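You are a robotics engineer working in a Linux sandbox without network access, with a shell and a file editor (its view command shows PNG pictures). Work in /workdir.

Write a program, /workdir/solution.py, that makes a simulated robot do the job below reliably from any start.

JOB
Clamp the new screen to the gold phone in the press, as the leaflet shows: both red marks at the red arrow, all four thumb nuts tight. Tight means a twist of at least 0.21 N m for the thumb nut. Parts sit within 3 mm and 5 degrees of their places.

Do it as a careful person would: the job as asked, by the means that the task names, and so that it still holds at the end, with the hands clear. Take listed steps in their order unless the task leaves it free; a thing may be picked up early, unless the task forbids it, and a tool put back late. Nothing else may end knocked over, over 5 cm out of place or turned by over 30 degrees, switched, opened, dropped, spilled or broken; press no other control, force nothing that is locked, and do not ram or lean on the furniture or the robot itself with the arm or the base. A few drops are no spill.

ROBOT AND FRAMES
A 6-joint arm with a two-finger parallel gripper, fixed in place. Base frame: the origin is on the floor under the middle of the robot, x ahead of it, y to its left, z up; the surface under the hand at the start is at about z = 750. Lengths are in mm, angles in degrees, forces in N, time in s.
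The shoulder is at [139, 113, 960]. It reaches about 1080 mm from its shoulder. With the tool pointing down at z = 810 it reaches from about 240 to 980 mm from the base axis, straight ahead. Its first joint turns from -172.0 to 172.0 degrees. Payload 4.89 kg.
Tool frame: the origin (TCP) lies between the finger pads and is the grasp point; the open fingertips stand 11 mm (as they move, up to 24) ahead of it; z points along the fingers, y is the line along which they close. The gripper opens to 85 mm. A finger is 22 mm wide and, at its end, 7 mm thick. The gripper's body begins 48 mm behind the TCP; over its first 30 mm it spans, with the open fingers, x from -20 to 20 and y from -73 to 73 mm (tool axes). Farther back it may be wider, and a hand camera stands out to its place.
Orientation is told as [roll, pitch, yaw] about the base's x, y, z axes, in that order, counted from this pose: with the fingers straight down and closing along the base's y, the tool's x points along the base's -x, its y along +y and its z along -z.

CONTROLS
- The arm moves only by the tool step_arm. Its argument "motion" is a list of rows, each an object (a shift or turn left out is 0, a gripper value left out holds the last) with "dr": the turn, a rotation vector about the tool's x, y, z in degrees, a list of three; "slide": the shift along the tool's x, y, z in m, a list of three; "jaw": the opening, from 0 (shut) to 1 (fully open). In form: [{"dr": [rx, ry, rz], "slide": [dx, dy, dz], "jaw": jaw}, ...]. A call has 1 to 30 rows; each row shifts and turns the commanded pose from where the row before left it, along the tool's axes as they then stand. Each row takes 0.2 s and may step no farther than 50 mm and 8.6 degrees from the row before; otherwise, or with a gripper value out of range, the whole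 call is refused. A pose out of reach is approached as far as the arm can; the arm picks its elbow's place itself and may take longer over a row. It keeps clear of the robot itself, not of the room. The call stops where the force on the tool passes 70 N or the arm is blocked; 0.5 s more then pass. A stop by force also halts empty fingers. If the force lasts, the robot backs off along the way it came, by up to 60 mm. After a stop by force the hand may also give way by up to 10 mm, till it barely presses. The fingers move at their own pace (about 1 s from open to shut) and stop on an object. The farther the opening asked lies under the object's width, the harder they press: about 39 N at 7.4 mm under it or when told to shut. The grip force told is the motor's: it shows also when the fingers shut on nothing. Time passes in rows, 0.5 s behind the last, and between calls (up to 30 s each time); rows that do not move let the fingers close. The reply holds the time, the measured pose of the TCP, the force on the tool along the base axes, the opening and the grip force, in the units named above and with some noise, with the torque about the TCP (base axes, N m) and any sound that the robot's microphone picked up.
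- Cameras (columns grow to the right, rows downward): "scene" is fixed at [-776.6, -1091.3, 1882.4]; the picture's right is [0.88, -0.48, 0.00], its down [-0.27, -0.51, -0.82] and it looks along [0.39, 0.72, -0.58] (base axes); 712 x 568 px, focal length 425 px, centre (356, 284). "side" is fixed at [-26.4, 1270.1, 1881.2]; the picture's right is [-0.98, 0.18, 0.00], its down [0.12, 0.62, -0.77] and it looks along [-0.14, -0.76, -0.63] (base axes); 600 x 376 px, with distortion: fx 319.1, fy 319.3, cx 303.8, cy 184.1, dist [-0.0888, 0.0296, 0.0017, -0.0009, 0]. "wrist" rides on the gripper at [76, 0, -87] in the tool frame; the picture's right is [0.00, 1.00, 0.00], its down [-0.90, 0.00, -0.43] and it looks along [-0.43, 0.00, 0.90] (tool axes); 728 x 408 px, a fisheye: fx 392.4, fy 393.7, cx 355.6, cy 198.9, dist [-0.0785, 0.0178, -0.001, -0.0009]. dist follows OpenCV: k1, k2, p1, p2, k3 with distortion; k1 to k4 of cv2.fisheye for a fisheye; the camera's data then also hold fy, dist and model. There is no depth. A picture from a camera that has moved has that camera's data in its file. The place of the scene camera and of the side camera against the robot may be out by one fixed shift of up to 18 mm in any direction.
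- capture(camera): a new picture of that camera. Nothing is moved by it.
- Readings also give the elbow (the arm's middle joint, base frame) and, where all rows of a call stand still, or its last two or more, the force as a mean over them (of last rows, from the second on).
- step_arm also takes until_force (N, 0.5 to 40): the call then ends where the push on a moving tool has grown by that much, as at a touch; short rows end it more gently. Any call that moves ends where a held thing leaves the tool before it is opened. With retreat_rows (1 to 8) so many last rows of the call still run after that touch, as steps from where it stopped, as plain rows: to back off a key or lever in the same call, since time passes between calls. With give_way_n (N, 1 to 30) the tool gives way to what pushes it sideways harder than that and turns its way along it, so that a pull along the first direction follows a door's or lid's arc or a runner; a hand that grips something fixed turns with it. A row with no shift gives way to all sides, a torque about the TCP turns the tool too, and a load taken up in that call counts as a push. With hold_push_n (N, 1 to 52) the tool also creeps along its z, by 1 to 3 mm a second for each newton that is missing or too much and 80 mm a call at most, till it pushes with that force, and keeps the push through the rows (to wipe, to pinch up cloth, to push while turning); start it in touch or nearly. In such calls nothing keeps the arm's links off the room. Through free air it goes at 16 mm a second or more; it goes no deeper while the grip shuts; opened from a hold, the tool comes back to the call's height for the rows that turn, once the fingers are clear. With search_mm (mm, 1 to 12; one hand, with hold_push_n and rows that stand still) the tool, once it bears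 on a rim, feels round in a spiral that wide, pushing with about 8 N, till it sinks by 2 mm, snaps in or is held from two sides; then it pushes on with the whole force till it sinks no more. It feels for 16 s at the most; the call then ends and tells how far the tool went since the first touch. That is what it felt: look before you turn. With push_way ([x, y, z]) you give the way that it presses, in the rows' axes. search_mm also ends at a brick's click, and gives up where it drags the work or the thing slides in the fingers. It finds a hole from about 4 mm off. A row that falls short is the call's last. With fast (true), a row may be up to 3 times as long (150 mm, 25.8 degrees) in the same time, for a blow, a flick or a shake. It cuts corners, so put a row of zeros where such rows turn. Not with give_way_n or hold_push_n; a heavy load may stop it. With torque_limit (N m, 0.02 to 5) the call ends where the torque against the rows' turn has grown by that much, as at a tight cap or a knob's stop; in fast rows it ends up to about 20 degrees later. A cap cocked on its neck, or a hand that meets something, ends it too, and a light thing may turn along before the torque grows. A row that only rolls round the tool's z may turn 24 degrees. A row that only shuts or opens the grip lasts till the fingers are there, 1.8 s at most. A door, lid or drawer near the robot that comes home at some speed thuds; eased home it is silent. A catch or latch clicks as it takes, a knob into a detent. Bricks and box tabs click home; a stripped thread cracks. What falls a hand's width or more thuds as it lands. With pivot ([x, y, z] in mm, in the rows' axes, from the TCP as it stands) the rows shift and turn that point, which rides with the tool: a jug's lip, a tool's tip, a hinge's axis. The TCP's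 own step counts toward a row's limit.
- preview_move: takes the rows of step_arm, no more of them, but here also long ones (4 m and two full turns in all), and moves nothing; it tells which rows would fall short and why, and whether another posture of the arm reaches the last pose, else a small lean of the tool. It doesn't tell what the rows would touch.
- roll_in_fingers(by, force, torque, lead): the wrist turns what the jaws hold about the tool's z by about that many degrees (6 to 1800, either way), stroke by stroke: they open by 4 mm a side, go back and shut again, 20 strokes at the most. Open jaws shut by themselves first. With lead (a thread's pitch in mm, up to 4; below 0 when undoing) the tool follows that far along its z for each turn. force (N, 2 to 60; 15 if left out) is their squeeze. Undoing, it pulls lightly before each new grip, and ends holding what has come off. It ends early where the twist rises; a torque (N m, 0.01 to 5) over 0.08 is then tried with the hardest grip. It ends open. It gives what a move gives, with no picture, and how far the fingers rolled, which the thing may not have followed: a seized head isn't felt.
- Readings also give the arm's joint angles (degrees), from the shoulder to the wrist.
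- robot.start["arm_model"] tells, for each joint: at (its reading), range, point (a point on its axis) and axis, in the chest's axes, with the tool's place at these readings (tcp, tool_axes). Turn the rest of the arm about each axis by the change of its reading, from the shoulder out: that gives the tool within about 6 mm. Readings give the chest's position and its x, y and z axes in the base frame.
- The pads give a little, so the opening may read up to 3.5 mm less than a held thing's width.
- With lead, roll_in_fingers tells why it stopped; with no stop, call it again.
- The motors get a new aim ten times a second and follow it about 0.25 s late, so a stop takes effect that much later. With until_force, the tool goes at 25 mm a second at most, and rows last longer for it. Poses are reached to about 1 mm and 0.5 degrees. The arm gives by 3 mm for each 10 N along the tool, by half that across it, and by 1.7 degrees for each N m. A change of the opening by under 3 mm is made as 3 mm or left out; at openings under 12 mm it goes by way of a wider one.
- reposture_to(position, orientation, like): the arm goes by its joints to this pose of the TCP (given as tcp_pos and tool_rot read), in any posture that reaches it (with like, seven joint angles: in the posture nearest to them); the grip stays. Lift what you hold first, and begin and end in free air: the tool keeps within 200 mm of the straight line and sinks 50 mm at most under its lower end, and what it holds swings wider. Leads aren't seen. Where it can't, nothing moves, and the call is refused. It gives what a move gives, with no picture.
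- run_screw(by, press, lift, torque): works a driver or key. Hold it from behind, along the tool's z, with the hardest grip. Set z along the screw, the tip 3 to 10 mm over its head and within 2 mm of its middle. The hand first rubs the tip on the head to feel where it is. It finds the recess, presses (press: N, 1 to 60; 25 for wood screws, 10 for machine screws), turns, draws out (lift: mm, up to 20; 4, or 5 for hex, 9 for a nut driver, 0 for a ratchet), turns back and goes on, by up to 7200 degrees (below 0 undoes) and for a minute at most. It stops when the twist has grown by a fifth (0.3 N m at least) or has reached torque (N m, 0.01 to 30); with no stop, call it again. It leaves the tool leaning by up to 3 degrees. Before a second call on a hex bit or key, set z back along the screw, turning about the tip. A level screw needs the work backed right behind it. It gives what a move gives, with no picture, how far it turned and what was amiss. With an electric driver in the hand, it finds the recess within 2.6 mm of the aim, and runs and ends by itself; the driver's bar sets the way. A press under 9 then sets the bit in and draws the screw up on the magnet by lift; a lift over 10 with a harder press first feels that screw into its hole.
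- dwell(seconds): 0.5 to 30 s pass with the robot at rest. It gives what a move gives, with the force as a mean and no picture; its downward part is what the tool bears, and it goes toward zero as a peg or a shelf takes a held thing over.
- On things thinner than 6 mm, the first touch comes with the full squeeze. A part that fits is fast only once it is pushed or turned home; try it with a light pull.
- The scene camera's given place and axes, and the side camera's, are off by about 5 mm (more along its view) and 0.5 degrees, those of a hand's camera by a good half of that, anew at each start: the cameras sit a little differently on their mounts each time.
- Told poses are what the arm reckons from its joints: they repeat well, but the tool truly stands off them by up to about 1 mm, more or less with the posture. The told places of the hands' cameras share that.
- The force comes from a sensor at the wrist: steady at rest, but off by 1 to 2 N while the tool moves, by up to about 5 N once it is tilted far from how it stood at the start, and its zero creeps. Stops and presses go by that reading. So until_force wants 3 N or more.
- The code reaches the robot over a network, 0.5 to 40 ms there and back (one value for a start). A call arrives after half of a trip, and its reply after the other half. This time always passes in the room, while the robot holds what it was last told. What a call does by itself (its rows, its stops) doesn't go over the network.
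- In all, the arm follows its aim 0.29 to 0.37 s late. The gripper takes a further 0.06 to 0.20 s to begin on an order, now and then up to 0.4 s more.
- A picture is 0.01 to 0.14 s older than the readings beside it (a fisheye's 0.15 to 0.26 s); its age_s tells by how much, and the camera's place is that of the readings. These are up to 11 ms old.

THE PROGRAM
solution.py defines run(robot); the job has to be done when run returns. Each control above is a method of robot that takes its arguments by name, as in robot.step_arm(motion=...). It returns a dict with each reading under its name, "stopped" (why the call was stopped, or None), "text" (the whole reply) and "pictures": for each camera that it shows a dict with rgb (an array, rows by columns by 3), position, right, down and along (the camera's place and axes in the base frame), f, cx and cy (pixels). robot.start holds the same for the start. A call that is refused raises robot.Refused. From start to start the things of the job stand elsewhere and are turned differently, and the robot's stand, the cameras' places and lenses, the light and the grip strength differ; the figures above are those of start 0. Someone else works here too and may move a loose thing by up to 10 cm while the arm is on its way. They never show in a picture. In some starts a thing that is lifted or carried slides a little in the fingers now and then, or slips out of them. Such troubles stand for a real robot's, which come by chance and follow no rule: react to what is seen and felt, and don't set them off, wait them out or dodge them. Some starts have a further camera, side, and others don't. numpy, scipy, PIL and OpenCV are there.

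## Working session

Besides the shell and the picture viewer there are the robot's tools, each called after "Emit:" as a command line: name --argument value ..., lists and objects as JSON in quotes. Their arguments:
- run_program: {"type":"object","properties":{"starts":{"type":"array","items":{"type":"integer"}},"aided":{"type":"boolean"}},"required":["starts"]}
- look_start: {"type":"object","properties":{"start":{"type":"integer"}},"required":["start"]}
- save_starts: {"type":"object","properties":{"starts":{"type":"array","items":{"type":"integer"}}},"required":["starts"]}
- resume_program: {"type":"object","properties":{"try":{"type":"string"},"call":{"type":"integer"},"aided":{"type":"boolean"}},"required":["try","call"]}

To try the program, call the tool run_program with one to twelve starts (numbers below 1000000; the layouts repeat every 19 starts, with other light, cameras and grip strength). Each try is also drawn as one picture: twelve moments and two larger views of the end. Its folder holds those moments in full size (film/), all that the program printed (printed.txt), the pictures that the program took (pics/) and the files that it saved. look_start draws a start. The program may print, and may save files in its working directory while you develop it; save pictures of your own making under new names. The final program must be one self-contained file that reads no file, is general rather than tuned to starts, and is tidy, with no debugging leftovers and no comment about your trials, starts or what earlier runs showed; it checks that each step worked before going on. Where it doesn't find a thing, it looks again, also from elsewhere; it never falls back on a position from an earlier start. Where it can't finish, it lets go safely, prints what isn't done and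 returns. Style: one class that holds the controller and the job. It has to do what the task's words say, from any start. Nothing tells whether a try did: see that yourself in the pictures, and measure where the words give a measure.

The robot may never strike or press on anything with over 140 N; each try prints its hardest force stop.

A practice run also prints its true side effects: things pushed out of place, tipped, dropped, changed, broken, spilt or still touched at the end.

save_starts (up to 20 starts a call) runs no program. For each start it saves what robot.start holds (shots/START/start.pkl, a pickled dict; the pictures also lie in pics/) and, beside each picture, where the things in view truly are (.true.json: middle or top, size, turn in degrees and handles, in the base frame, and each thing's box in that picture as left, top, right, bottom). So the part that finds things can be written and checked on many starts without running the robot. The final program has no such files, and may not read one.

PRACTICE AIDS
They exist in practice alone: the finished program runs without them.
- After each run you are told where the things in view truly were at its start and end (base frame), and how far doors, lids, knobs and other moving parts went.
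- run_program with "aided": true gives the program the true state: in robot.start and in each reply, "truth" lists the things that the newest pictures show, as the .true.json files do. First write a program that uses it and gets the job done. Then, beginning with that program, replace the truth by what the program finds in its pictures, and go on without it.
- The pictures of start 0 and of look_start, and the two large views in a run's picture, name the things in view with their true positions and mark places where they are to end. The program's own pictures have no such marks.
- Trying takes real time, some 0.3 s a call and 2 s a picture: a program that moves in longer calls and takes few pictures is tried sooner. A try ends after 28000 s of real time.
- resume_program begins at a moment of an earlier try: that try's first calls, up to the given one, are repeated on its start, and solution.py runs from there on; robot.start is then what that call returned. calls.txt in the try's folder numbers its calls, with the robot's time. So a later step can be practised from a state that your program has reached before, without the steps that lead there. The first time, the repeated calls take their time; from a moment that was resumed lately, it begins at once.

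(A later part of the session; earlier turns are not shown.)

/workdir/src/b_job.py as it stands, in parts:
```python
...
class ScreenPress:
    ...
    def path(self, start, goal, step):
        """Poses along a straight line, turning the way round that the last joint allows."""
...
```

Emit:
run_program --starts '[104,105,106,107,108,109,110,111,112,113]' --aided false

```text
start 104: the program ran to its end; ended at 1657 s after 1232 calls; force stops 0; side effects: none; picture: runs/077_start104/film.png
truly, at the start (base frame, mm): press base middle [342.0, 575.0, 781.0], turned -1.0 degrees; gold phone body middle [205.0, 463.0, 770.0], turned -2.0 degrees; new screen middle [115.0, 466.0, 767.0], turned -2.0 degrees; orange foam pad middle [164.0, 590.0, 770.0], turned 88.0 degrees; blue pressure plate middle [480.0, 554.0, 764.0], turned -3.0 degrees; yellow buffer middle [635.0, 535.0, 762.0], turned 132.0 degrees; yellow buffer middle [597.0, 496.0, 762.0], turned -44.0 degrees; yellow buffer middle [444.0, 402.0, 756.0], turned -95.0 degrees; yellow buffer middle [519.0, 308.0, 756.0], turned -170.0 degrees; thumb nut middle [715.0, 417.0, 757.0], turned 119.0 degrees; thumb nut middle [659.0, 489.0, 763.0], turned -105.0 degrees; thumb nut middle [641.0, 576.0, 763.0], turned 1.0 degrees; thumb nut middle [534.0, 689.0, 757.0], turned 86.0 degrees; plywood peg board middle [615.0, 548.0, 755.0], turned 1.0 degrees; sim reader middle [741.0, 511.0, 765.0], turned -2.0 degrees; shield can middle [743.0, 567.0, 764.0], turned -2.0 degrees
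truly, at the end (base frame, mm): press base middle [341.0, 575.0, 781.0], turned -2.0 degrees; gold phone body middle [341.0, 575.0, 770.0], turned -2.0 degrees; new screen middle [341.0, 576.0, 774.0], turned -2.0 degrees; orange foam pad middle [341.0, 574.0, 779.0], turned 178.0 degrees; blue pressure plate middle [341.0, 575.0, 797.0], turned -2.0 degrees; yellow buffer middle [384.0, 645.0, 795.0], turned -45.0 degrees; yellow buffer middle [380.0, 501.0, 795.0], turned -10.0 degrees; yellow buffer middle [302.0, 648.0, 795.0], turned 173.0 degrees; yellow buffer middle [298.0, 504.0, 795.0], turned -140.0 degrees; thumb nut middle [380.0, 502.0, 809.0], turned -158.0 degrees; thumb nut middle [302.0, 648.0, 809.0], turned 108.0 degrees; thumb nut middle [384.0, 646.0, 809.0], turned -161.0 degrees; thumb nut middle [298.0, 504.0, 809.0], turned 77.0 degrees; ribbed plywood board middle [161.0, 512.0, 758.0], turned -2.0 degrees; press leaflet middle [386.0, 846.0, 883.0], turned -4.0 degrees; plywood peg board middle [615.0, 548.0, 755.0], turned 1.0 degrees
The screen is clamped to the phone.

start 105: the program ran to its end; ended at 1672 s after 1213 calls; force stops 0; side effects: none; picture: runs/077_start105/film.png
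truly, at the start (base frame, mm): press base middle [570.0, -156.0, 781.0], turned -99.0 degrees; gold phone body middle [473.0, -18.0, 770.0], turned -94.0 degrees; new screen middle [480.0, 71.0, 767.0], turned -94.0 degrees; orange foam pad middle [601.0, 17.0, 770.0], turned -4.0 degrees; blue pressure plate middle [357.0, -232.0, 764.0], turned -176.0 degrees; yellow buffer middle [521.0, -283.0, 756.0], turned -97.0 degrees; yellow buffer middle [444.0, -388.0, 762.0], turned -117.0 degrees; yellow buffer middle [626.0, -378.0, 762.0], turned -167.0 degrees; yellow buffer middle [656.0, -263.0, 756.0], turned -59.0 degrees; thumb nut middle [377.0, -454.0, 757.0], turned -129.0 degrees; thumb nut middle [518.0, -449.0, 763.0], turned -90.0 degrees; thumb nut middle [575.0, -450.0, 763.0], turned -90.0 degrees; thumb nut middle [705.0, -364.0, 757.0], turned -139.0 degrees; ribbed plywood board middle [524.0, 23.0, 758.0], turned -94.0 degrees; pink cloth middle [445.0, 258.0, 772.0], its own corners [[403.0, 358.0, 751.0], [405.0, 272.0, 751.0], [507.0, 158.0, 751.0], [511.0, 288.0, 751.0]], 24% lying open; press leaflet middle [832.0, -86.0, 883.0], turned -82.0 degrees
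truly, at the end (base frame, mm): press base middle [570.0, -155.0, 781.0], turned -100.0 degrees; gold phone body middle [569.0, -155.0, 770.0], turned -100.0 degrees; new screen middle [569.0, -156.0, 774.0], turned -100.0 degrees; orange foam pad middle [569.0, -155.0, 779.0], turned 80.0 degrees; blue pressure plate middle [569.0, -156.0, 797.0], turned -100.0 degrees; yellow buffer middle [633.0, -208.0, 795.0], turned 56.0 degrees; yellow buffer middle [647.0, -127.0, 795.0], turned -160.0 degrees; thumb nut middle [506.0, -102.0, 809.0], turned -118.0 degrees; thumb nut middle [634.0, -208.0, 809.0], turned 72.0 degrees; thumb nut middle [492.0, -183.0, 809.0], turned -33.0 degrees; thumb nut middle [648.0, -127.0, 809.0], turned 72.0 degrees; ribbed plywood board middle [524.0, 23.0, 758.0], turned -94.0 degrees; press leaflet middle [832.0, -86.0, 883.0], turned -82.0 degrees; plywood peg board middle [547.0, -423.0, 755.0], turned -90.0 degrees; pink cloth middle [445.0, 258.0, 772.0], its own corners [[403.0, 358.0, 751.0], [405.0, 272.0, 751.0], [507.0, 158.0, 751.0], [511.0, 288.0, 751.0]], 24% lying open
The screen is clamped to the phone.

start 106: the program ran to its end; ended at 1792 s after 1308 calls; force stops 0; side effects: none; picture: runs/077_start106/film.png
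truly, at the start (base frame, mm): press base middle [573.0, -344.0, 781.0], turned -90.0 degrees; gold phone body middle [482.0, -210.0, 770.0], turned -98.0 degrees; new screen middle [495.0, -121.0, 767.0], turned -98.0 degrees; orange foam pad middle [612.0, -183.0, 770.0], turned -8.0 degrees; blue pressure plate middle [531.0, -475.0, 764.0], turned -88.0 degrees; yellow buffer middle [738.0, -706.0, 756.0], turned -31.0 degrees; yellow buffer middle [391.0, -443.0, 756.0], turned 38.0 degrees; yellow buffer middle [386.0, -643.0, 756.0], turned -67.0 degrees; yellow buffer middle [839.0, -564.0, 756.0], turned -57.0 degrees; thumb nut middle [397.0, -535.0, 757.0], turned -15.0 degrees; thumb nut middle [481.0, -593.0, 763.0], turned 145.0 degrees; thumb nut middle [607.0, -582.0, 763.0], turned 52.0 degrees; thumb nut middle [792.0, -557.0, 757.0], turned -115.0 degrees; ribbed plywood board middle [535.0, -172.0, 758.0], turned -98.0 degrees
truly, at the end (base frame, mm): press base middle [572.0, -345.0, 781.0], turned -91.0 degrees; gold phone body middle [573.0, -345.0, 770.0], turned -91.0 degrees; new screen middle [573.0, -345.0, 774.0], turned -91.0 degrees; orange foam pad middle [573.0, -345.0, 779.0], turned 89.0 degrees; blue pressure plate middle [572.0, -345.0, 797.0], turned -92.0 degrees; yellow buffer middle [643.0, -388.0, 795.0], turned 143.0 degrees; yellow buffer middle [499.0, -384.0, 795.0], turned 139.0 degrees; yellow buffer middle [645.0, -306.0, 795.0], turned -145.0 degrees; yellow buffer middle [501.0, -302.0, 795.0], turned -75.0 degrees; thumb nut middle [644.0, -387.0, 809.0], turned 155.0 degrees; thumb nut middle [500.0, -384.0, 809.0], turned -98.0 degrees; thumb nut middle [645.0, -305.0, 809.0], turned -147.0 degrees;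 thumb nut middle [501.0, -302.0, 809.0], turned -109.0 degrees; ribbed plywood board middle [535.0, -172.0, 758.0], turned -98.0 degrees; press leaflet middle [841.0, -299.0, 883.0], turned -97.0 degrees; plywood peg board middle [551.0, -627.0, 755.0], turned -90.0 degrees
The screen is clamped to the phone.

start 107: the program ran to its end; ended at 1495 s after 1161 calls; force stops 0; side effects: none; picture: runs/077_start107/film.png
truly, at the start (base frame, mm): press base middle [658.0, -200.0, 781.0], turned -90.0 degrees; gold phone body middle [549.0, -59.0, 770.0], turned -99.0 degrees; new screen middle [562.0, 30.0, 767.0], turned -99.0 degrees; orange foam pad middle [679.0, -33.0, 770.0], turned -9.0 degrees; blue pressure plate middle [701.0, -338.0, 764.0], turned -89.0 degrees; yellow buffer middle [882.0, -515.0, 756.0], turned 73.0 degrees; yellow buffer middle [511.0, -260.0, 756.0], turned 21.0 degrees; yellow buffer middle [842.0, -414.0, 756.0], turned -16.0 degrees; thumb nut middle [450.0, -333.0, 757.0], turned -111.0 degrees; thumb nut middle [540.0, -499.0, 763.0], turned 34.0 degrees; thumb nut middle [632.0, -451.0, 763.0], turned 46.0 degrees; thumb nut middle [763.0, -508.0, 757.0], turned 122.0 degrees; sim reader middle [611.0, -591.0, 765.0], turned -92.0 degrees; plywood peg board middle [617.0, -488.0, 755.0], turned -92.0 degrees; shield can middle [667.0, -593.0, 764.0], turned -92.0 degrees; charging board middle [663.0, -655.0, 766.0], turned -92.0 degrees
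truly, at the end (base frame, mm): press base middle [658.0, -199.0, 781.0], turned -91.0 degrees; gold phone body middle [658.0, -200.0, 770.0], turned -91.0 degrees; new screen middle [658.0, -200.0, 774.0], turned -91.0 degrees; orange foam pad middle [658.0, -200.0, 779.0], turned 89.0 degrees; blue pressure plate middle [658.0, -199.0, 797.0], turned -91.0 degrees; yellow buffer middle [729.0, -241.0, 795.0], turned 112.0 degrees; yellow buffer middle [729.0, -159.0, 795.0], turned 4.0 degrees; thumb nut middle [729.0, -241.0, 809.0], turned 109.0 degrees; thumb nut middle [730.0, -159.0, 809.0], turned -85.0 degrees; thumb nut middle [586.0, -158.0, 809.0], turned 39.0 degrees; thumb nut middle [585.0, -240.0, 809.0], turned 167.0 degrees; ribbed plywood board middle [602.0, -22.0, 758.0], turned -99.0 degrees; press leaflet middle [934.0, -155.0, 883.0], turned -94.0 degrees; plywood peg board middle [617.0, -488.0, 755.0], turned -92.0 degrees; pink cloth middle [545.0, 208.0, 772.0], its own corners [[503.0, 308.0, 751.0], [505.0, 222.0, 751.0], [607.0, 108.0, 751.0], [611.0, 237.0, 751.0]], 24% lying open
The screen is clamped to the phone.

start 108: the program ran to its end; ended at 1639 s after 1254 calls; force stops 0; side effects: none; picture: runs/077_start108/film.png
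truly, at the start (base frame, mm): press base middle [635.0, -306.0, 781.0], turned -95.0 degrees; gold phone body middle [536.0, -150.0, 770.0], turned -82.0 degrees; new screen middle [523.0, -61.0, 767.0], turned -82.0 degrees; orange foam pad middle [653.0, -88.0, 770.0], turned 8.0 degrees; blue pressure plate middle [613.0, -437.0, 764.0], turned -90.0 degrees; yellow buffer middle [543.0, -603.0, 762.0], turned -146.0 degrees; yellow buffer middle [446.0, -368.0, 756.0], turned -86.0 degrees; yellow buffer middle [355.0, -471.0, 756.0], turned 108.0 degrees; yellow buffer middle [459.0, -424.0, 756.0], turned 145.0 degrees; thumb nut middle [411.0, -677.0, 757.0], turned -64.0 degrees; thumb nut middle [562.0, -528.0, 763.0], turned 55.0 degrees; thumb nut middle [597.0, -600.0, 763.0], turned -2.0 degrees; thumb nut middle [781.0, -639.0, 757.0], turned -74.0 degrees; ribbed plywood board middle [576.0, -99.0, 758.0], turned -82.0 degrees
truly, at the end (base frame, mm): press base middle [635.0, -306.0, 781.0], turned -96.0 degrees; gold phone body middle [635.0, -306.0, 770.0], turned -96.0 degrees; new screen middle [636.0, -306.0, 774.0], turned -96.0 degrees; orange foam pad middle [634.0, -306.0, 779.0], turned 84.0 degrees; blue pressure plate middle [635.0, -305.0, 797.0], turned -96.0 degrees; yellow buffer middle [703.0, -354.0, 795.0], turned 58.0 degrees; thumb nut middle [711.0, -272.0, 809.0], turned 144.0 degrees; thumb nut middle [703.0, -353.0, 809.0], turned -101.0 degrees; thumb nut middle [559.0, -339.0, 809.0], turned 55.0 degrees; thumb nut middle [567.0, -258.0, 809.0], turned -57.0 degrees; ribbed plywood board middle [576.0, -99.0, 758.0], turned -82.0 degrees; press leaflet middle [870.0, -295.0, 883.0], turned -89.0 degrees; plywood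 peg board middle [601.0, -577.0, 755.0], turned -90.0 degrees; pink cloth middle [495.0, 108.0, 772.0], its own corners [[453.0, 208.0, 751.0], [455.0, 122.0, 751.0], [557.0, 8.0, 751.0], [561.0, 138.0, 751.0]], 24% lying open
The screen is clamped to the phone.

start 109: the program ran to its end; ended at 1647 s after 1244 calls; force stops 0; side effects: none; picture: runs/077_start109/film.png
truly, at the start (base frame, mm): press base middle [629.0, -296.0, 781.0], turned -87.0 degrees; gold phone body middle [508.0, -148.0, 770.0], turned -95.0 degrees; new screen middle [516.0, -58.0, 767.0], turned -95.0 degrees; orange foam pad middle [636.0, -115.0, 770.0], turned -5.0 degrees; blue pressure plate middle [401.0, -353.0, 764.0], turned -108.0 degrees; yellow buffer middle [778.0, -651.0, 756.0], turned 83.0 degrees; yellow buffer middle [356.0, -599.0, 756.0], turned -45.0 degrees; yellow buffer middle [638.0, -480.0, 756.0], turned -129.0 degrees; yellow buffer middle [663.0, -546.0, 762.0], turned -177.0 degrees; thumb nut middle [450.0, -559.0, 757.0], turned -37.0 degrees; thumb nut middle [573.0, -604.0, 763.0], turned -90.0 degrees; thumb nut middle [630.0, -604.0, 763.0], turned -90.0 degrees; thumb nut middle [698.0, -607.0, 764.0], turned -123.0 degrees; ribbed plywood board middle [558.0, -108.0, 758.0], turned -95.0 degrees; plywood peg board middle [601.0, -577.0, 755.0], turned -90.0 degrees
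truly, at the end (base frame, mm): press base middle [628.0, -296.0, 781.0], turned -87.0 degrees; gold phone body middle [629.0, -296.0, 770.0], turned -87.0 degrees; new screen middle [628.0, -296.0, 774.0], turned -87.0 degrees; orange foam pad middle [629.0, -296.0, 779.0], turned 93.0 degrees; blue pressure plate middle [629.0, -297.0, 797.0], turned -87.0 degrees; yellow buffer middle [554.0, -258.0, 795.0], turned 179.0 degrees; yellow buffer middle [698.0, -252.0, 795.0], turned -127.0 degrees; yellow buffer middle [558.0, -340.0, 795.0], turned -44.0 degrees; yellow buffer middle [702.0, -333.0, 795.0], turned 71.0 degrees; thumb nut middle [698.0, -251.0, 809.0], turned -142.0 degrees; thumb nut middle [702.0, -333.0, 809.0], turned 127.0 degrees; thumb nut middle [558.0, -340.0, 809.0], turned -5.0 degrees; thumb nut middle [554.0, -258.0, 809.0], turned -67.0 degrees; ribbed plywood board middle [559.0, -108.0, 758.0], turned -95.0 degrees; press leaflet middle [868.0, -340.0, 883.0], turned -94.0 degrees; plywood peg board middle [601.0, -577.0, 755.0], turned -90.0 degrees
The screen is clamped to the phone.

start 110: the program ran to its end; ended at 1672 s after 1257 calls; force stops 0; side effects: none; picture: runs/077_start110/film.png
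truly, at the start (base frame, mm): press base middle [678.0, -187.0, 781.0], turned -92.0 degrees; gold phone body middle [620.0, -62.0, 770.0], turned -78.0 degrees; new screen middle [601.0, 26.0, 767.0], turned -78.0 degrees; orange foam pad middle [733.0, 8.0, 770.0], turned 12.0 degrees; blue pressure plate middle [649.0, -351.0, 764.0], turned -89.0 degrees; yellow buffer middle [775.0, -367.0, 756.0], turned 73.0 degrees; yellow buffer middle [576.0, -443.0, 762.0], turned -170.0 degrees; yellow buffer middle [548.0, -220.0, 756.0], turned -86.0 degrees; yellow buffer middle [515.0, -301.0, 756.0], turned 46.0 degrees; thumb nut middle [495.0, -544.0, 757.0], turned -15.0 degrees; thumb nut middle [589.0, -508.0, 763.0], turned 50.0 degrees; thumb nut middle [686.0, -521.0, 763.0], turned 31.0 degrees; thumb nut middle [801.0, -525.0, 757.0], turned -61.0 degrees; ribbed plywood board middle [656.0, -8.0, 758.0], turned -78.0 degrees; plywood peg board middle [651.0, -477.0, 755.0], turned -90.0 degrees
truly, at the end (base frame, mm): press base middle [678.0, -187.0, 781.0], turned -92.0 degrees; gold phone body middle [678.0, -187.0, 770.0], turned -92.0 degrees; new screen middle [679.0, -187.0, 774.0], turned -92.0 degrees; orange foam pad middle [678.0, -187.0, 779.0], turned 88.0 degrees; blue pressure plate middle [677.0, -186.0, 797.0], turned -92.0 degrees; yellow buffer middle [748.0, -229.0, 795.0], turned 55.0 degrees; yellow buffer middle [751.0, -148.0, 795.0], turned -87.0 degrees; thumb nut middle [751.0, -148.0, 809.0], turned -150.0 degrees; thumb nut middle [749.0, -230.0, 809.0], turned -168.0 degrees; thumb nut middle [605.0, -225.0, 809.0], turned 97.0 degrees; thumb nut middle [607.0, -143.0, 809.0], turned -64.0 degrees; ribbed plywood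 board middle [656.0, -8.0, 758.0], turned -78.0 degrees; press leaflet middle [913.0, -220.0, 883.0], turned -90.0 degrees; plywood peg board middle [652.0, -477.0, 755.0], turned -90.0 degrees; pink cloth middle [545.0, 208.0, 772.0], its own corners [[503.0, 308.0, 751.0], [505.0, 222.0, 751.0], [607.0, 108.0, 751.0], [611.0, 238.0, 751.0]], 24% lying open
The screen is clamped to the phone.

start 111: the program ran to its end; ended at 1777 s after 1322 calls; force stops 0; side effects: none; picture: runs/077_start111/film.png
truly, at the start (base frame, mm): press base middle [398.0, -180.0, 781.0], turned 11.0 degrees; gold phone body middle [577.0, -154.0, 770.0], turned -87.0 degrees; new screen middle [572.0, -64.0, 767.0], turned -87.0 degrees; orange foam pad middle [699.0, -101.0, 770.0], turned 3.0 degrees; blue pressure plate middle [584.0, -315.0, 764.0], turned -148.0 degrees; yellow buffer middle [804.0, -564.0, 756.0], turned -141.0 degrees; yellow buffer middle [403.0, -400.0, 756.0], turned 83.0 degrees; yellow buffer middle [846.0, -527.0, 756.0], turned 77.0 degrees; yellow buffer middle [460.0, -532.0, 756.0], turned -147.0 degrees; thumb nut middle [509.0, -507.0, 764.0], turned -162.0 degrees; thumb nut middle [580.0, -565.0, 763.0], turned -90.0 degrees; thumb nut middle [637.0, -565.0, 763.0], turned -90.0 degrees; thumb nut middle [716.0, -443.0, 757.0], turned -32.0 degrees; plywood peg board middle [609.0, -538.0, 755.0], turned -90.0 degrees; shield can middle [617.0, -643.0, 764.0], turned -92.0 degrees; vibration motor middle [559.0, -703.0, 765.0], turned -92.0 degrees
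truly, at the end (base frame, mm): press base middle [398.0, -179.0, 781.0], turned 10.0 degrees; gold phone body middle [398.0, -179.0, 770.0], turned 10.0 degrees; new screen middle [398.0, -179.0, 774.0], turned 10.0 degrees; orange foam pad middle [398.0, -179.0, 779.0], turned 10.0 degrees; blue pressure plate middle [398.0, -180.0, 797.0], turned -170.0 degrees; yellow buffer middle [425.0, -101.0, 795.0], turned 94.0 degrees; yellow buffer middle [451.0, -242.0, 795.0], turned -114.0 degrees; yellow buffer middle [345.0, -115.0, 795.0], turned -121.0 degrees; thumb nut middle [426.0, -101.0, 809.0], turned 151.0 degrees; thumb nut middle [370.0, -257.0, 809.0], turned -160.0 degrees; thumb nut middle [451.0, -243.0, 809.0], turned 53.0 degrees; thumb nut middle [345.0, -115.0, 809.0], turned -57.0 degrees; ribbed plywood board middle [621.0, -106.0, 758.0], turned -87.0 degrees; plywood peg board middle [609.0, -538.0, 755.0], turned -90.0 degrees
The screen is clamped to the phone.

start 112: the program ran to its end; ended at 1616 s after 1229 calls; force stops 0; side effects: none; picture: runs/077_start112/film.png
truly, at the start (base frame, mm): press base middle [551.0, -252.0, 781.0], turned -88.0 degrees; gold phone body middle [470.0, -128.0, 770.0], turned -93.0 degrees; new screen middle [475.0, -38.0, 767.0], turned -93.0 degrees; orange foam pad middle [598.0, -89.0, 770.0], turned -3.0 degrees; blue pressure plate middle [558.0, -390.0, 764.0], turned -88.0 degrees; yellow buffer middle [402.0, -299.0, 756.0], turned -18.0 degrees; yellow buffer middle [702.0, -190.0, 756.0], turned 127.0 degrees; yellow buffer middle [772.0, -572.0, 756.0], turned -41.0 degrees; yellow buffer middle [329.0, -574.0, 756.0], turned 155.0 degrees; thumb nut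 middle [337.0, -519.0, 757.0], turned -98.0 degrees; thumb nut middle [523.0, -554.0, 763.0], turned -90.0 degrees; thumb nut middle [581.0, -469.0, 760.0], turned -68.0 degrees; thumb nut middle [699.0, -493.0, 757.0], turned 46.0 degrees; ribbed plywood board middle [520.0, -85.0, 758.0], turned -93.0 degrees; plywood peg board middle [551.0, -527.0, 755.0], turned -90.0 degrees; press leaflet middle [837.0, -295.0, 883.0], turned -90.0 degrees
truly, at the end (base frame, mm): press base middle [551.0, -252.0, 781.0], turned -89.0 degrees; gold phone body middle [551.0, -252.0, 770.0], turned -88.0 degrees; new screen middle [552.0, -253.0, 774.0], turned -89.0 degrees; orange foam pad middle [550.0, -253.0, 779.0], turned 91.0 degrees; blue pressure plate middle [551.0, -253.0, 797.0], turned -89.0 degrees; yellow buffer middle [623.0, -292.0, 795.0], turned -173.0 degrees; yellow buffer middle [622.0, -210.0, 795.0], turned -25.0 degrees; thumb nut middle [478.0, -213.0, 809.0], turned -69.0 degrees; thumb nut middle [480.0, -295.0, 809.0], turned 5.0 degrees; thumb nut middle [624.0, -291.0, 809.0], turned 178.0 degrees; thumb nut middle [622.0, -209.0, 809.0], turned -104.0 degrees; ribbed plywood board middle [520.0, -85.0, 758.0], turned -93.0 degrees; plywood peg board middle [551.0, -527.0, 755.0], turned -90.0 degrees; press leaflet middle [837.0, -295.0, 883.0], turned -90.0 degrees; pink cloth middle [445.0, 158.0, 772.0], its own corners [[403.0, 258.0, 751.0], [405.0, 172.0, 751.0], [507.0, 58.0, 751.0], [511.0, 187.0, 751.0]], 24% lying open
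The screen is clamped to the phone.

start 113: the program ran to its end; ended at 1608 s after 1184 calls; force stops 0; side effects: none; picture: runs/077_start113/film.png
truly, at the start (base frame, mm): press base middle [587.0, -241.0, 781.0], turned -98.0 degrees; gold phone body middle [451.0, -86.0, 770.0], turned -102.0 degrees; new screen middle [470.0, 2.0, 767.0], turned -102.0 degrees; orange foam pad middle [582.0, -68.0, 770.0], turned -12.0 degrees; blue pressure plate middle [560.0, -402.0, 764.0], turned -90.0 degrees; yellow buffer middle [372.0, -264.0, 756.0], turned 177.0 degrees; yellow buffer middle [422.0, -559.0, 756.0], turned -88.0 degrees; yellow buffer middle [328.0, -368.0, 756.0], turned -43.0 degrees; yellow buffer middle [543.0, -491.0, 762.0], turned -10.0 degrees; thumb nut middle [466.0, -554.0, 763.0], turned -90.0 degrees; thumb nut middle [523.0, -569.0, 764.0], turned -143.0 degrees; thumb nut middle [643.0, -541.0, 764.0], turned -114.0 degrees; thumb nut middle [692.0, -481.0, 757.0], turned -106.0 degrees; ribbed plywood board middle [506.0, -51.0, 758.0], turned -102.0 degrees
truly, at the end (base frame, mm): press base middle [587.0, -240.0, 781.0], turned -98.0 degrees; gold phone body middle [586.0, -240.0, 770.0], turned -98.0 degrees; new screen middle [586.0, -240.0, 774.0], turned -98.0 degrees; orange foam pad middle [586.0, -240.0, 779.0], turned 82.0 degrees; blue pressure plate middle [586.0, -239.0, 797.0], turned -98.0 degrees; yellow buffer middle [652.0, -291.0, 795.0], turned -11.0 degrees; yellow buffer middle [663.0, -210.0, 795.0], turned 133.0 degrees; thumb nut middle [521.0, -189.0, 809.0], turned -76.0 degrees; thumb nut middle [664.0, -210.0, 809.0], turned 103.0 degrees; thumb nut middle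 [509.0, -270.0, 809.0], turned -49.0 degrees; thumb nut middle [652.0, -291.0, 809.0], turned 22.0 degrees; ribbed plywood board middle [506.0, -51.0, 758.0], turned -102.0 degrees; press leaflet middle [836.0, -172.0, 883.0], turned -90.0 degrees; plywood peg board middle [551.0, -527.0, 755.0], turned -90.0 degrees; pink cloth middle [445.0, 158.0, 772.0], its own corners [[403.0, 258.0, 751.0], [405.0, 172.0, 751.0], [507.0, 58.0, 751.0], [511.0, 188.0, 751.0]], 24% lying open
The screen is clamped to the phone.
```

```bash
cd /workdir; ls runs | tail -12; wc -l solution.py; python -c "import ast;ast.parse(open('solution.py').read());print('ok')"; for s in 104 105 106 107 108 109 110 111 112 113; do echo "== $s"; cat runs/077_start$s/printed.txt; wc -l runs/077_start$s/calls.txt; tail -1 runs/077_start$s/calls.txt | cut -c1-150; done; ls runs/077_start111
```

```text
075_start5
076_start8
077_start104
077_start105
077_start106
077_start107
077_start108
077_start109
077_start110
077_start111
077_start112
077_start113
1421 solution.py
ok
== 104
The screen is clamped to the phone.
1232 runs/077_start104/calls.txt
1232 1656.7 s step_arm
== 105
The screen is clamped to the phone.
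1213 runs/077_start105/calls.txt
1213 1672.4 s step_arm
== 106
The screen is clamped to the phone.
1308 runs/077_start106/calls.txt
1308 1791.5 s step_arm
== 107
The screen is clamped to the phone.
1161 runs/077_start107/calls.txt
1161 1495.2 s step_arm
== 108
The screen is clamped to the phone.
1254 runs/077_start108/calls.txt
1254 1638.8 s step_arm
== 109
The screen is clamped to the phone.
1244 runs/077_start109/calls.txt
1244 1647.2 s step_arm
== 110
The screen is clamped to the phone.
1257 runs/077_start110/calls.txt
1257 1672.3 s step_arm
== 111
The screen is clamped to the phone.
1322 runs/077_start111/calls.txt
1322 1776.8 s step_arm
== 112
The screen is clamped to the phone.
1229 runs/077_start112/calls.txt
1229 1615.9 s step_arm
== 113
The screen is clamped to the phone.
1184 runs/077_start113/calls.txt
1184 1607.6 s step_arm
calls.txt
film
film.png
pics
printed.txt
solution.py
```

View /workdir/runs/077_start111/film.png

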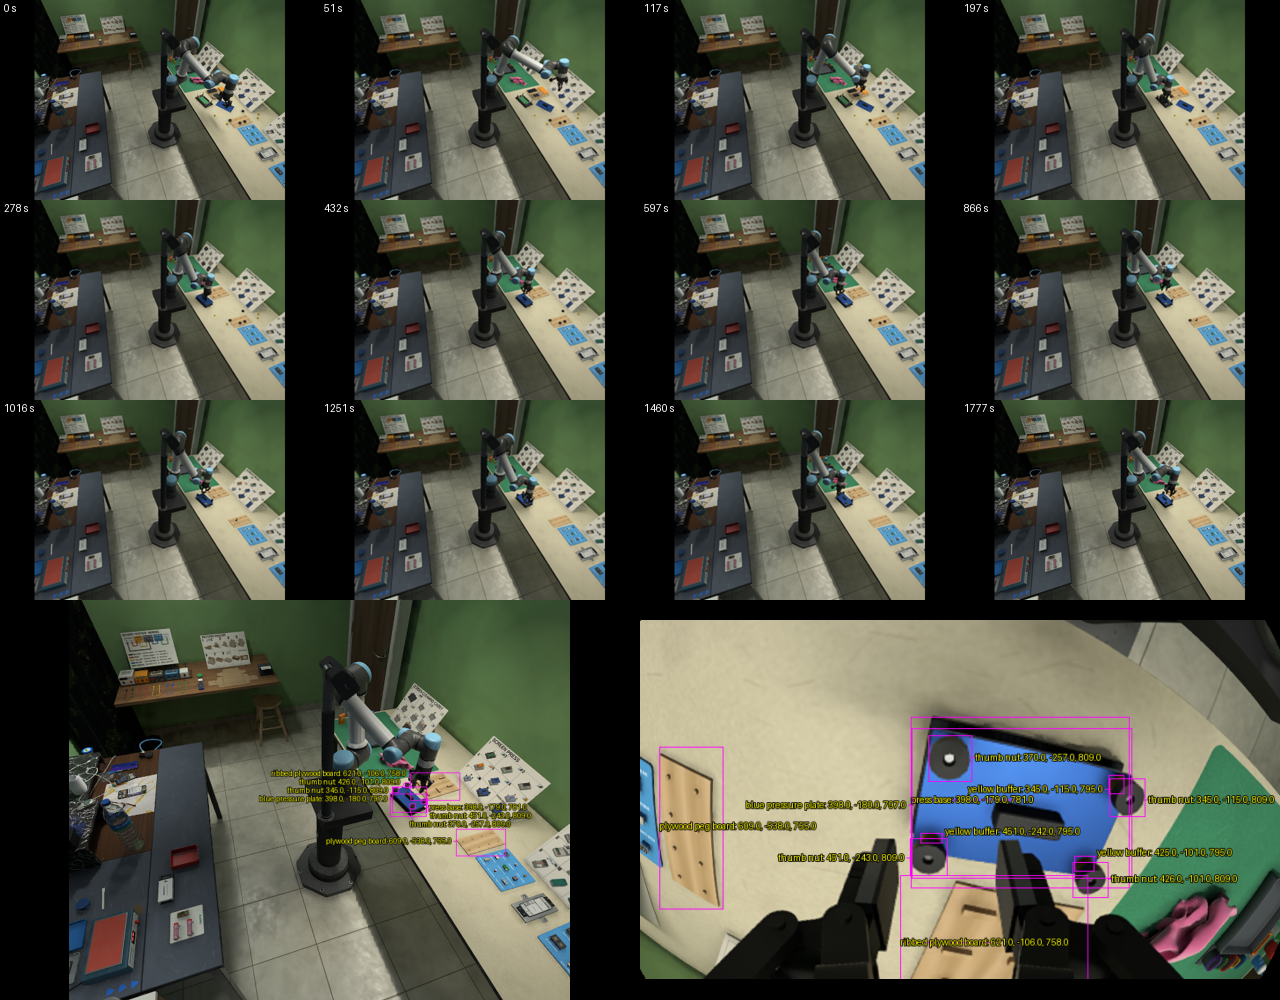

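```bash
cd /workdir; cmp solution.py runs/077_start111/solution.py && echo same; head -20 runs/077_start111/calls.txt; ls runs/077_start111/pics | head; ls runs/077_start111/pics | wc -l; cat runs/077_start111/pics/$(ls runs/077_start111/pics | grep json | sed -n 5p); for s in 104 105 106 107 108 109 110 111 112 113; do echo "== $s"; awk '{print $4}' runs/077_start$s/calls.txt | sort | uniq -c | tr '\n' ' '; echo; done; grep -n "def " src/b_job.py
```

```text
same
1 1.1 s step_arm
2 3.2 s step_arm
3 5.6 s step_arm
4 6.6 s dwell
5 6.7 s capture
6 9.5 s step_arm
7 10.5 s dwell
8 10.6 s capture
9 14.4 s step_arm
10 15.4 s dwell
11 15.4 s capture
12 20.4 s step_arm
13 21.4 s dwell
14 21.5 s capture
15 26.1 s step_arm
16 27.1 s dwell
17 27.2 s capture
18 29.2 s step_arm
19 30.2 s dwell
20 30.2 s capture
000_scene.json
000_scene.png
000_side.json
000_side.png
000_wrist.json
000_wrist.png
006_wrist.json
006_wrist.png
009_wrist.json
009_wrist.png
380
{"position": [457.0, 46.6, 1125.0], "right": [-0.1158, 0.9933, 0.0042], "down": [0.8972, 0.1028, 0.4296], "along": [0.4263, 0.0535, -0.9031], "f": 392.4, "cx": 355.6, "cy": 198.9, "fy": 393.7, "dist": [-0.0785, 0.0178, -0.001, -0.0009], "model": "fisheye", "age_s": 0.244}== 104
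    160 capture     192 dwell     880 step_arm 
== 105
    159 capture     192 dwell     862 step_arm 
== 106
    169 capture     205 dwell     934 step_arm 
== 107
    148 capture     178 dwell     835 step_arm 
== 108
    157 capture     191 dwell     906 step_arm 
== 109
    160 capture     193 dwell     891 step_arm 
== 110
    160 capture     194 dwell     903 step_arm 
== 111
    187 capture     220 dwell     915 step_arm 
== 112
    159 capture     193 dwell     877 step_arm 
== 113
    149 capture     180 dwell     855 step_arm 
3:def too_dull(part, pose, view):
9:def track(part, expected, views):
18:def candidates(part, guess, view, level, radius):
27:def leaning_candidates(part, guess, view, level, radius):
36:def measure_flat(part, pose, views):
46:def locate_flat(part, guess, view, level, radius):
53:def range_flat(part, pose, views, level):
64:def collar_up(pose, view):
71:def locate_ring(part, guess, views, level, radius):
83:def locate_threaded(part, place, views):
92:def locate_fallen(part, guess, views, level):
105:def calibrate(views, level):
116:    def residuals(x):
128:def depth_points(view, neighbours):
130:    def mean(image):
133:    def grey(source, pixels):
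137:    def likeness(other, points):
153:def tall_things(views, level):
162:def clutter(part, pose, view, tools):
175:def box(part, margin):
202:def hand(place, yaw, pitch=0.0):
207:def yaw_and_lean(tool):
213:def backed(tool, height):
218:def equally_slanted(tool, other):
222:def centred(grip, part):
231:def seated(part, pose, place):
236:def rolls(angle, step=24.0):
244:    def __init__(self, robot):
265:    def note(self, reply):
270:    def swing(self, tool):
277:    def roll(self, tool):
281:    def upright(self, place, roll=0.0):
285:    def path(self, start, goal, step):
296:    def step(self, rows, **stops):
306:    def move(self, goal, step=40, **stops):
313:    def feel(self, goal, step=5):
317:    def clearance(self, tools, obstacles=None):
321:    def avoid(self, points):
324:    def strain(self, tool):
333:    def travel(self, goal):
335:        def room(route):
345:    def rise(self, height=CRUISE):
348:    def jaw(self, opening):
351:    def settle(self):
354:    def look(self):
361:    def look_from(self, place, yaw, pitch):
365:    def look_twice(self, tool):
373:    def look_over(self, angle, radius, pitch):
380:    def bearing_of(self, pose):
383:    def find_press(self):
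395:    def survey(self):
417:    def in_press(self, pose):
420:    def may_lie(self, pose):
429:    def behind_tall_things(self, pose, view):
435:    def sightings(self, part):
454:    def search(self, part):
465:    def forget(self, part, pose):
469:    def follow_press(self, view, slack=2.5):
483:    def find_press_again(self):
494:    def place_of(self, part):
498:    def stud_top(self, stud):
501:    def place_on(self, part, stud):
505:    def over_stud(self, stud, turn=0):
513:    def failures(self, tool):
518:    def flat_grasp(self, part, pose, view):
538:    def ring_grasp(self, part, pose, view):
554:    def look_beside(self, grasp):
559:    def approach_flat(self, part, pose, view):
578:    def approach_ring(self, part, pose, view):
601:    def approach_fallen(self, part, pose):
625:    def take_by_faces(self, part, shape, pose):
636:    def holding(self):
639:    def check_grip(self, view):
651:    def reach_round(self, part, grasp):
664:    def slide_up(self, pose):
672:    def pinch(self, part, pose):
685:    def take(self, part, pose, grasp):
696:    def fetch(self, part, hints):
716:    def let_go(self):
721:    def tool_for(self, place):
727:    def height_over(self, place):
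730:    def line_up(self, place):
742:    def lower(self, goal, place, play):
749:    def nest(self, place):
763:    def slip_on(self, place):
775:    def set_down(self, place):
779:    def put_aside(self):
799:    def lay(self):
816:    def fit_flat(self, part):
839:    def find_stud(self, stud):
856:    def thread(self, stud):
861:    def ring_on(self, part, stud):
874:    def stud_grasp(self, part, pose):
877:    def check_ring(self, part, stud):
889:    def fit_ring(self, part, stud):
904:    def nut_on(self, stud):
910:    def straddle(self, nut):
916:    def spin(self, nut, strokes):
929:    def fit_nut(self, stud):
944:    def ease(self, stud, torque, most, opening):
964:    def tighten(self):
975:    def build(self):
996:    def withdraw(self):
1003:    def run(self):
1012:def run(robot):
```

```bash
cd /workdir; sed -n 636,720p src/b_job.py; sed -n 799,1012p src/b_job.py; mkdir -p /tmp/m; cat > /tmp/m/mont.py <<'E'
import glob,cv2,numpy as np,sys,os
ends=[]
for s in range(104,114):
    fs=sorted(glob.glob(f'runs/077_start{s}/pics/*_wrist.png'),key=lambda f:int(os.path.basename(f).split('_')[0]))
    t=[]
    for f in fs:
        im=cv2.resize(cv2.imread(f),(160,90),interpolation=cv2.INTER_AREA)
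        cv2.putText(im,os.path.basename(f).split('_')[0],(2,11),0,0.38,(0,255,255),1)
        t.append(im)
    while len(t)%12: t.append(np.zeros_like(t[0]))
    cv2.imwrite(f'/tmp/m/{s}.png',np.vstack([np.hstack(t[i:i+12]) for i in range(0,len(t),12)]))
    f=cv2.imread(f'runs/077_start{s}/film.png')[600:,640:]
    cv2.putText(f,str(s),(4,16),0,0.6,(255,255,255),2); ends.append(cv2.resize(f,(480,300),interpolation=cv2.INTER_AREA))
ends+= [np.zeros_like(ends[0])]*2
cv2.imwrite('/tmp/m/ends.png',np.vstack([np.hstack(ends[i:i+4]) for i in range(0,12,4)]))
E
python /tmp/m/mont.py
```

```text
    def holding(self):
        return self.gap < self.part.width + 2.5 and self.reply['grasp_force'] > 1

    def check_grip(self, view):
        """Measure how the part sits in the fingers and blank it out of the view; False if it isn't seen there."""
        part, known = self.part, self.tool @ self.grip
        shape = variant(part, outline=part.outline * np.r_[1, self.gap / part.width if part.soft else 1, np.ones(7)])
        pose, _ = climb(shape, known, [view], 3, (0, 2, 4) if part.period else (0,))
        fit = refine(shape, pose, [view], (4, 0.5, 3, 0.3, 4, 0.5) if part.period else (3, 0.3, 0.5, 0, 1, 0))
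        before, after = contrast(shape, np.array([known, fit.pose]), [view], 1.0)
        if fit.support > 0.85 or (fit.support > 0.4 and after > before + 0.08):
            self.grip = between(self.tool, fit.pose)
        hide(view, self.tool @ self.grip, box(part, 1))
        return self.holding() and max(before, after) > 0.1

    def reach_round(self, part, grasp):
        """Bring the open fingers down round a part, after a failure more narrowly; False if they are blocked."""
        if self.snags:
            self.jaw(part.width + 7)
            grasp = grasp @ frame((0, 0, 2 * (part is SCREEN)))  # so thin a part needs the tips on the bench
        self.move(grasp @ frame((0, 0, -55)))
        if not self.feel(grasp):
            if between(self.tool, grasp)[2, 3] > 4:
                return False
            if part is not SCREEN:
                self.move(self.aim @ frame((0, 0, fingertip(self.gap) - fingertip(part.width) - 1.5)))
        return True

    def slide_up(self, pose):
        """With the fingers round a screen that has one long edge on the ground, slide it onto what bears the other."""
        self.slides += 1
        way = np.sign(pose[2, 1]) * heading(bearing(pose[:, 1]))
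        self.move(moved(self.aim, UP))
        self.feel(moved(self.aim, np.clip(RIB_HEIGHT / abs(pose[2, 1]) - 15, 15, 35) * way))
        self.move(moved(self.aim, 12 * UP - 4 * way), 3)  # frees the low edge, so that it tips up

    def pinch(self, part, pose):
        """Close the fingers on a part and lift it; False if it doesn't come along."""
        self.jaw(part.squeeze)
        self.settle()
        self.part, self.grip = part, centred(between(self.tool, pose), part)
        if self.holding():
            self.move(self.aim @ frame((0, 0, -12)), 6)
            self.rise()
            self.check_grip(self.look())
        if not self.holding():
            self.let_go()
        return self.part is not None

    def take(self, part, pose, grasp):
        """Take up a part by a grasp; False if that fails, or if the part first had to be slid free."""
        if self.reach_round(part, grasp):
            if part is SCREEN and self.snags and abs(pose[2, 1]) > 0.09 and self.slides < MOST_SLIDES:
                self.slide_up(pose)
            elif self.pinch(part, pose):
                return True
        self.snags.append(grasp)
        self.rise()
        return False

    def fetch(self, part, hints):
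        """Find a part, at the hinted places first, and take it up; returns how it lay."""
        approach = self.approach_flat if part.period else self.approach_ring
        for guess, view in islice(chain(hints, self.search(part)), 14):
            pose, self.snags = guess, []
            for _ in range(14 if part.period else 7):
                self.jaw(part.opening)
                found = approach(part, pose, view) or self.approach_fallen(part, pose)
                if found is None:
                    break
                pose, view, grasp = found
                if part.period and not self.in_press(pose):
                    self.homes.setdefault(part.name, pose)
                if self.take(part, pose, grasp):
                    self.forget(part, pose)
                    self.snags = []
                    return pose
            self.forget(part, guess)
        raise RuntimeError(f'no {part.name} could be found and taken up')

    def let_go(self):
        self.jaw(self.part.width + 11)
        self.part = self.grip = None
        self.rise(CRUISE + 12)

    def lay(self):
        """Carry the held flat part to the press; True once it is down in its place, or lost."""
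        part, side = self.part, 0
        for _ in range(3):
            over = backed(self.tool_for(self.place_of(part)), self.level + CRUISE + 10)
            aside = 65 + 0.8 * part.size[1]
            self.travel(sorted((over @ frame((0, y, 0)) for y in (-aside, aside)),
                               key=lambda tool: abs(length(tool[:2, 3] - self.shoulder[:2]) - 450))[side])
            view = self.look()
            if not self.check_grip(view):
                break
            if not self.follow_press(view):
                side = 1 - side
            elif self.set_down(self.place_of(part)) or not self.holding():
                return True
        return not self.holding()

    def fit_flat(self, part):
        """Put a flat part into the press; returns its pose in the press."""
        hints = []
        for _ in range(8):
            leaning = tilt(self.fetch(part, hints)) > 3 and part is not PLATE
            if leaning or abs(self.grip[0, 3]) > 30 or not self.lay():
                hints = [self.put_aside()]
                self.find_press_again()
                continue
            self.let_go()
            views = self.look_twice(self.aim)
            if part is not PLATE:
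                self.marker = (BASE, np.eye(4))
                self.follow_press(views[-1], 0)
            place = self.place_of(part)
            pose = track(part, place, views)
            if pose is not None and seated(part, pose, place) and length(turn_of(between(place, pose))) < 3.5:
                level = track(part, place, views[-1:])  # at its known height, in the view that placed the press
                pose = between(self.press, pose if level is None else level)
                return flat((*pose[:2, 3], part.seat), bearing(pose[:, 0]))
            hints = [(place, views[-1])]
        raise RuntimeError(f'the {part.name} is not in its place')

    def find_stud(self, stud):
        """Look at a stud from above and bring its place up to date."""
        for _ in range(3):
            self.travel(self.over_stud(stud))
            view = self.look()
            self.check_grip(view)
            if not self.follow_press(view):
                self.find_press_again()
            elif apart(self.over_stud(stud), self.tool) < 10:
                expected = frame(self.stud_top(stud))
                for shape in STUD_TOPS:
                    fit = refine(shape, expected, [view], (2, 2, 0, 0, 0, 0))
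                    if fit.support > 0.65 and contrast(shape, fit.pose[None], [view], 0.6)[0] > 0.45:
                        self.studs[stud, :2] = between(self.press, fit.pose)[:2, 3]
                        break
                return

    def thread(self, stud):
        """Carry the held ring to a stud; True once it is down on it, or lost."""
        self.find_stud(stud)
        return not self.holding() or self.set_down(self.place_on(self.part, stud)) or not self.holding()

    def ring_on(self, part, stud):
        """The pose of the buffer or nut on a stud; None if there is none to be seen from any side."""
        for turn in (0, 45, -45):
            views = self.look_twice(self.over_stud(stud, turn))
            if not self.follow_press(views[-1]):
                self.find_press_again()
                continue
            pose = locate_threaded(part, self.place_on(part, stud), views)
            if pose is not None:
                return pose
            self.views += views  # they may show where it has fallen
        return None

    def stud_grasp(self, part, pose):
        return self.upright(pose[:3, 3] + (part.tips + fingertip(part.width)) * UP, -90)

    def check_ring(self, part, stud):
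        """The pose of the ring on a stud; None if there is none, or if it is perched there and is taken up again."""
        pose = self.ring_on(part, stud)
        place = self.place_on(part, stud)
        if pose is None or seated(part, pose, place) or pose[2, 3] < place[2, 3] - 2:
            return pose
        self.jaw(part.opening)
        grasp = self.stud_grasp(part, pose)
        self.travel(backed(grasp, self.level + CRUISE + 25))
        self.take(part, pose, grasp)
        return None

    def fit_ring(self, part, stud):
        """Put a buffer or a nut on a stud; returns its pose there."""
        hints, self.served = [], stud
        for _ in range(8):
            if not self.part:
                self.fetch(part, hints)
            if tilt(self.grip) > 6 or abs(self.grip[0, 3]) > 4 or not self.thread(stud):
                hints = [self.put_aside()]
                continue
            self.let_go()
            hints, pose = [], self.check_ring(part, stud)
            if pose is not None:
                return pose
        raise RuntimeError(f'{part.name} {stud + 1} is not on its stud')

    def nut_on(self, stud):
        pose = self.ring_on(NUT, stud)
        if pose is None:
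            raise RuntimeError(f'thumb nut {stud + 1} is no longer seen on its stud')
        return pose

    def straddle(self, nut):
        """Lower the open fingers round a nut on its stud; False if they meet something."""
        self.jaw(NUT_FREE)
        self.travel(backed(self.stud_grasp(NUT, nut), self.level + CRUISE + 6))
        return self.feel(self.stud_grasp(NUT, nut))

    def spin(self, nut, strokes):
        """Give a loose nut so many half turns, unless it comes to bear or leaves the fingers."""
        for stroke in range(strokes if self.straddle(nut) else 0):
            if stroke:
                self.step(rolls(-180))
                self.move(self.stud_grasp(NUT, moved(nut, -stroke * PITCH / 2 * UP)))
            self.jaw(NUT.squeeze)
            free = self.step(rolls(180), torque_limit=SNUG) and self.gap > NUT.squeeze + 2
            self.jaw(NUT_FREE)
            if not free:
                break
        self.rise(CRUISE + 6)

    def fit_nut(self, stud):
        """Put a nut on a stud and spin it down till it stands just clear of its buffer."""
        nut = None
        for _ in range(7):
            if nut is None:
                nut, strokes = self.fit_ring(NUT, stud), FREE_STROKES
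            self.spin(nut, strokes)
            nut = self.check_ring(NUT, stud)
            if nut is not None:
                strokes = round(FREE_STROKES + 2 * (nut[2, 3] - self.level - NUT.seat) / PITCH)
                if strokes < 3:
                    return
                strokes = min(strokes, FREE_STROKES) - 2
        raise RuntimeError(f'thumb nut {stud + 1} does not run down its stud')

    def ease(self, stud, torque, most, opening):
        """Turn a nut by small steps till it bears a twist; the highest twist, and how far it gave on the way."""
        twist = peak = gave = turned = 0
        if self.straddle(self.nut_on(stud)):
            self.settle()
            zero = self.reply['ft_torque'][2]
            self.jaw(opening)
            while peak < torque and turned < most and not (peak > ENOUGH and twist < peak - 0.08):
                angle = 2.5 if twist > SNUG else 5
                turned += angle
                if peak < ENOUGH:
                    gave = (gave + angle) * (twist > SNUG)
                if not self.step(rolls(angle)):
                    break
                twist = self.reply['ft_torque'][2] - zero
                peak = max(peak, twist)
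            self.jaw(NUT_FREE)
        self.rise(CRUISE + 6)
        return peak, gave

    def tighten(self):
        """Draw the nuts down evenly and crosswise, round by round, till none of them gives any more."""
        loose = range(4)
        for _ in range(14):
            loose = [stud for stud in loose if self.ease(stud, SNUG, 90, NUT.squeeze)[0] < SNUG]
        for again, opening in enumerate((21, 21, 20, 0, 0, 0)):
            results = [self.ease(stud, TIGHT, 180, opening) for stud in range(4)]
            if again and all(peak > ENOUGH and gave < 12 for peak, gave in results):
                return
        raise RuntimeError('the thumb nuts are not all tight')

    def build(self):
        """Work through the leaflet, ticking off each step."""
        self.survey()
        phone = self.fit_flat(PHONE)  # the guides centre it about as well as it can be measured
        self.phone_place = flat(phone[:3, 3] * (0.5, 0.5, 0), bearing(phone[:, 0]) / 2)
        self.todo.remove('phone')
        self.fit_flat(SCREEN)
        self.todo.remove('screen')
        self.marker = (PAD, self.fit_flat(PAD))
        self.todo.remove('foam pad')
        self.marker = (PLATE_RIM, self.fit_flat(PLATE))
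        self.todo.remove('pressure plate')
        for stud in range(4):
            self.fit_ring(BUFFER, stud)
        self.todo.remove('buffers')
        for stud in range(4):
            self.fit_nut(stud)
        self.todo.remove('thumb nuts')
        self.tighten()
        self.todo.remove('tightening')

    def withdraw(self):
        """Set down whatever is still held and take the open hand well clear."""
        if self.part and self.holding():
            self.put_aside()
        self.jaw(max(self.gap, NUT_FREE))
        self.rise(200)

    def run(self):
        for task in (self.build, self.withdraw):
            try:
                task()
            except (RuntimeError, ValueError, self.robot.Refused) as trouble:
                print(f'Stopped: {trouble}.')
        print(f'Not done: {", ".join(self.todo)}.' if self.todo else 'The screen is clamped to the phone.')


def run(robot):
```

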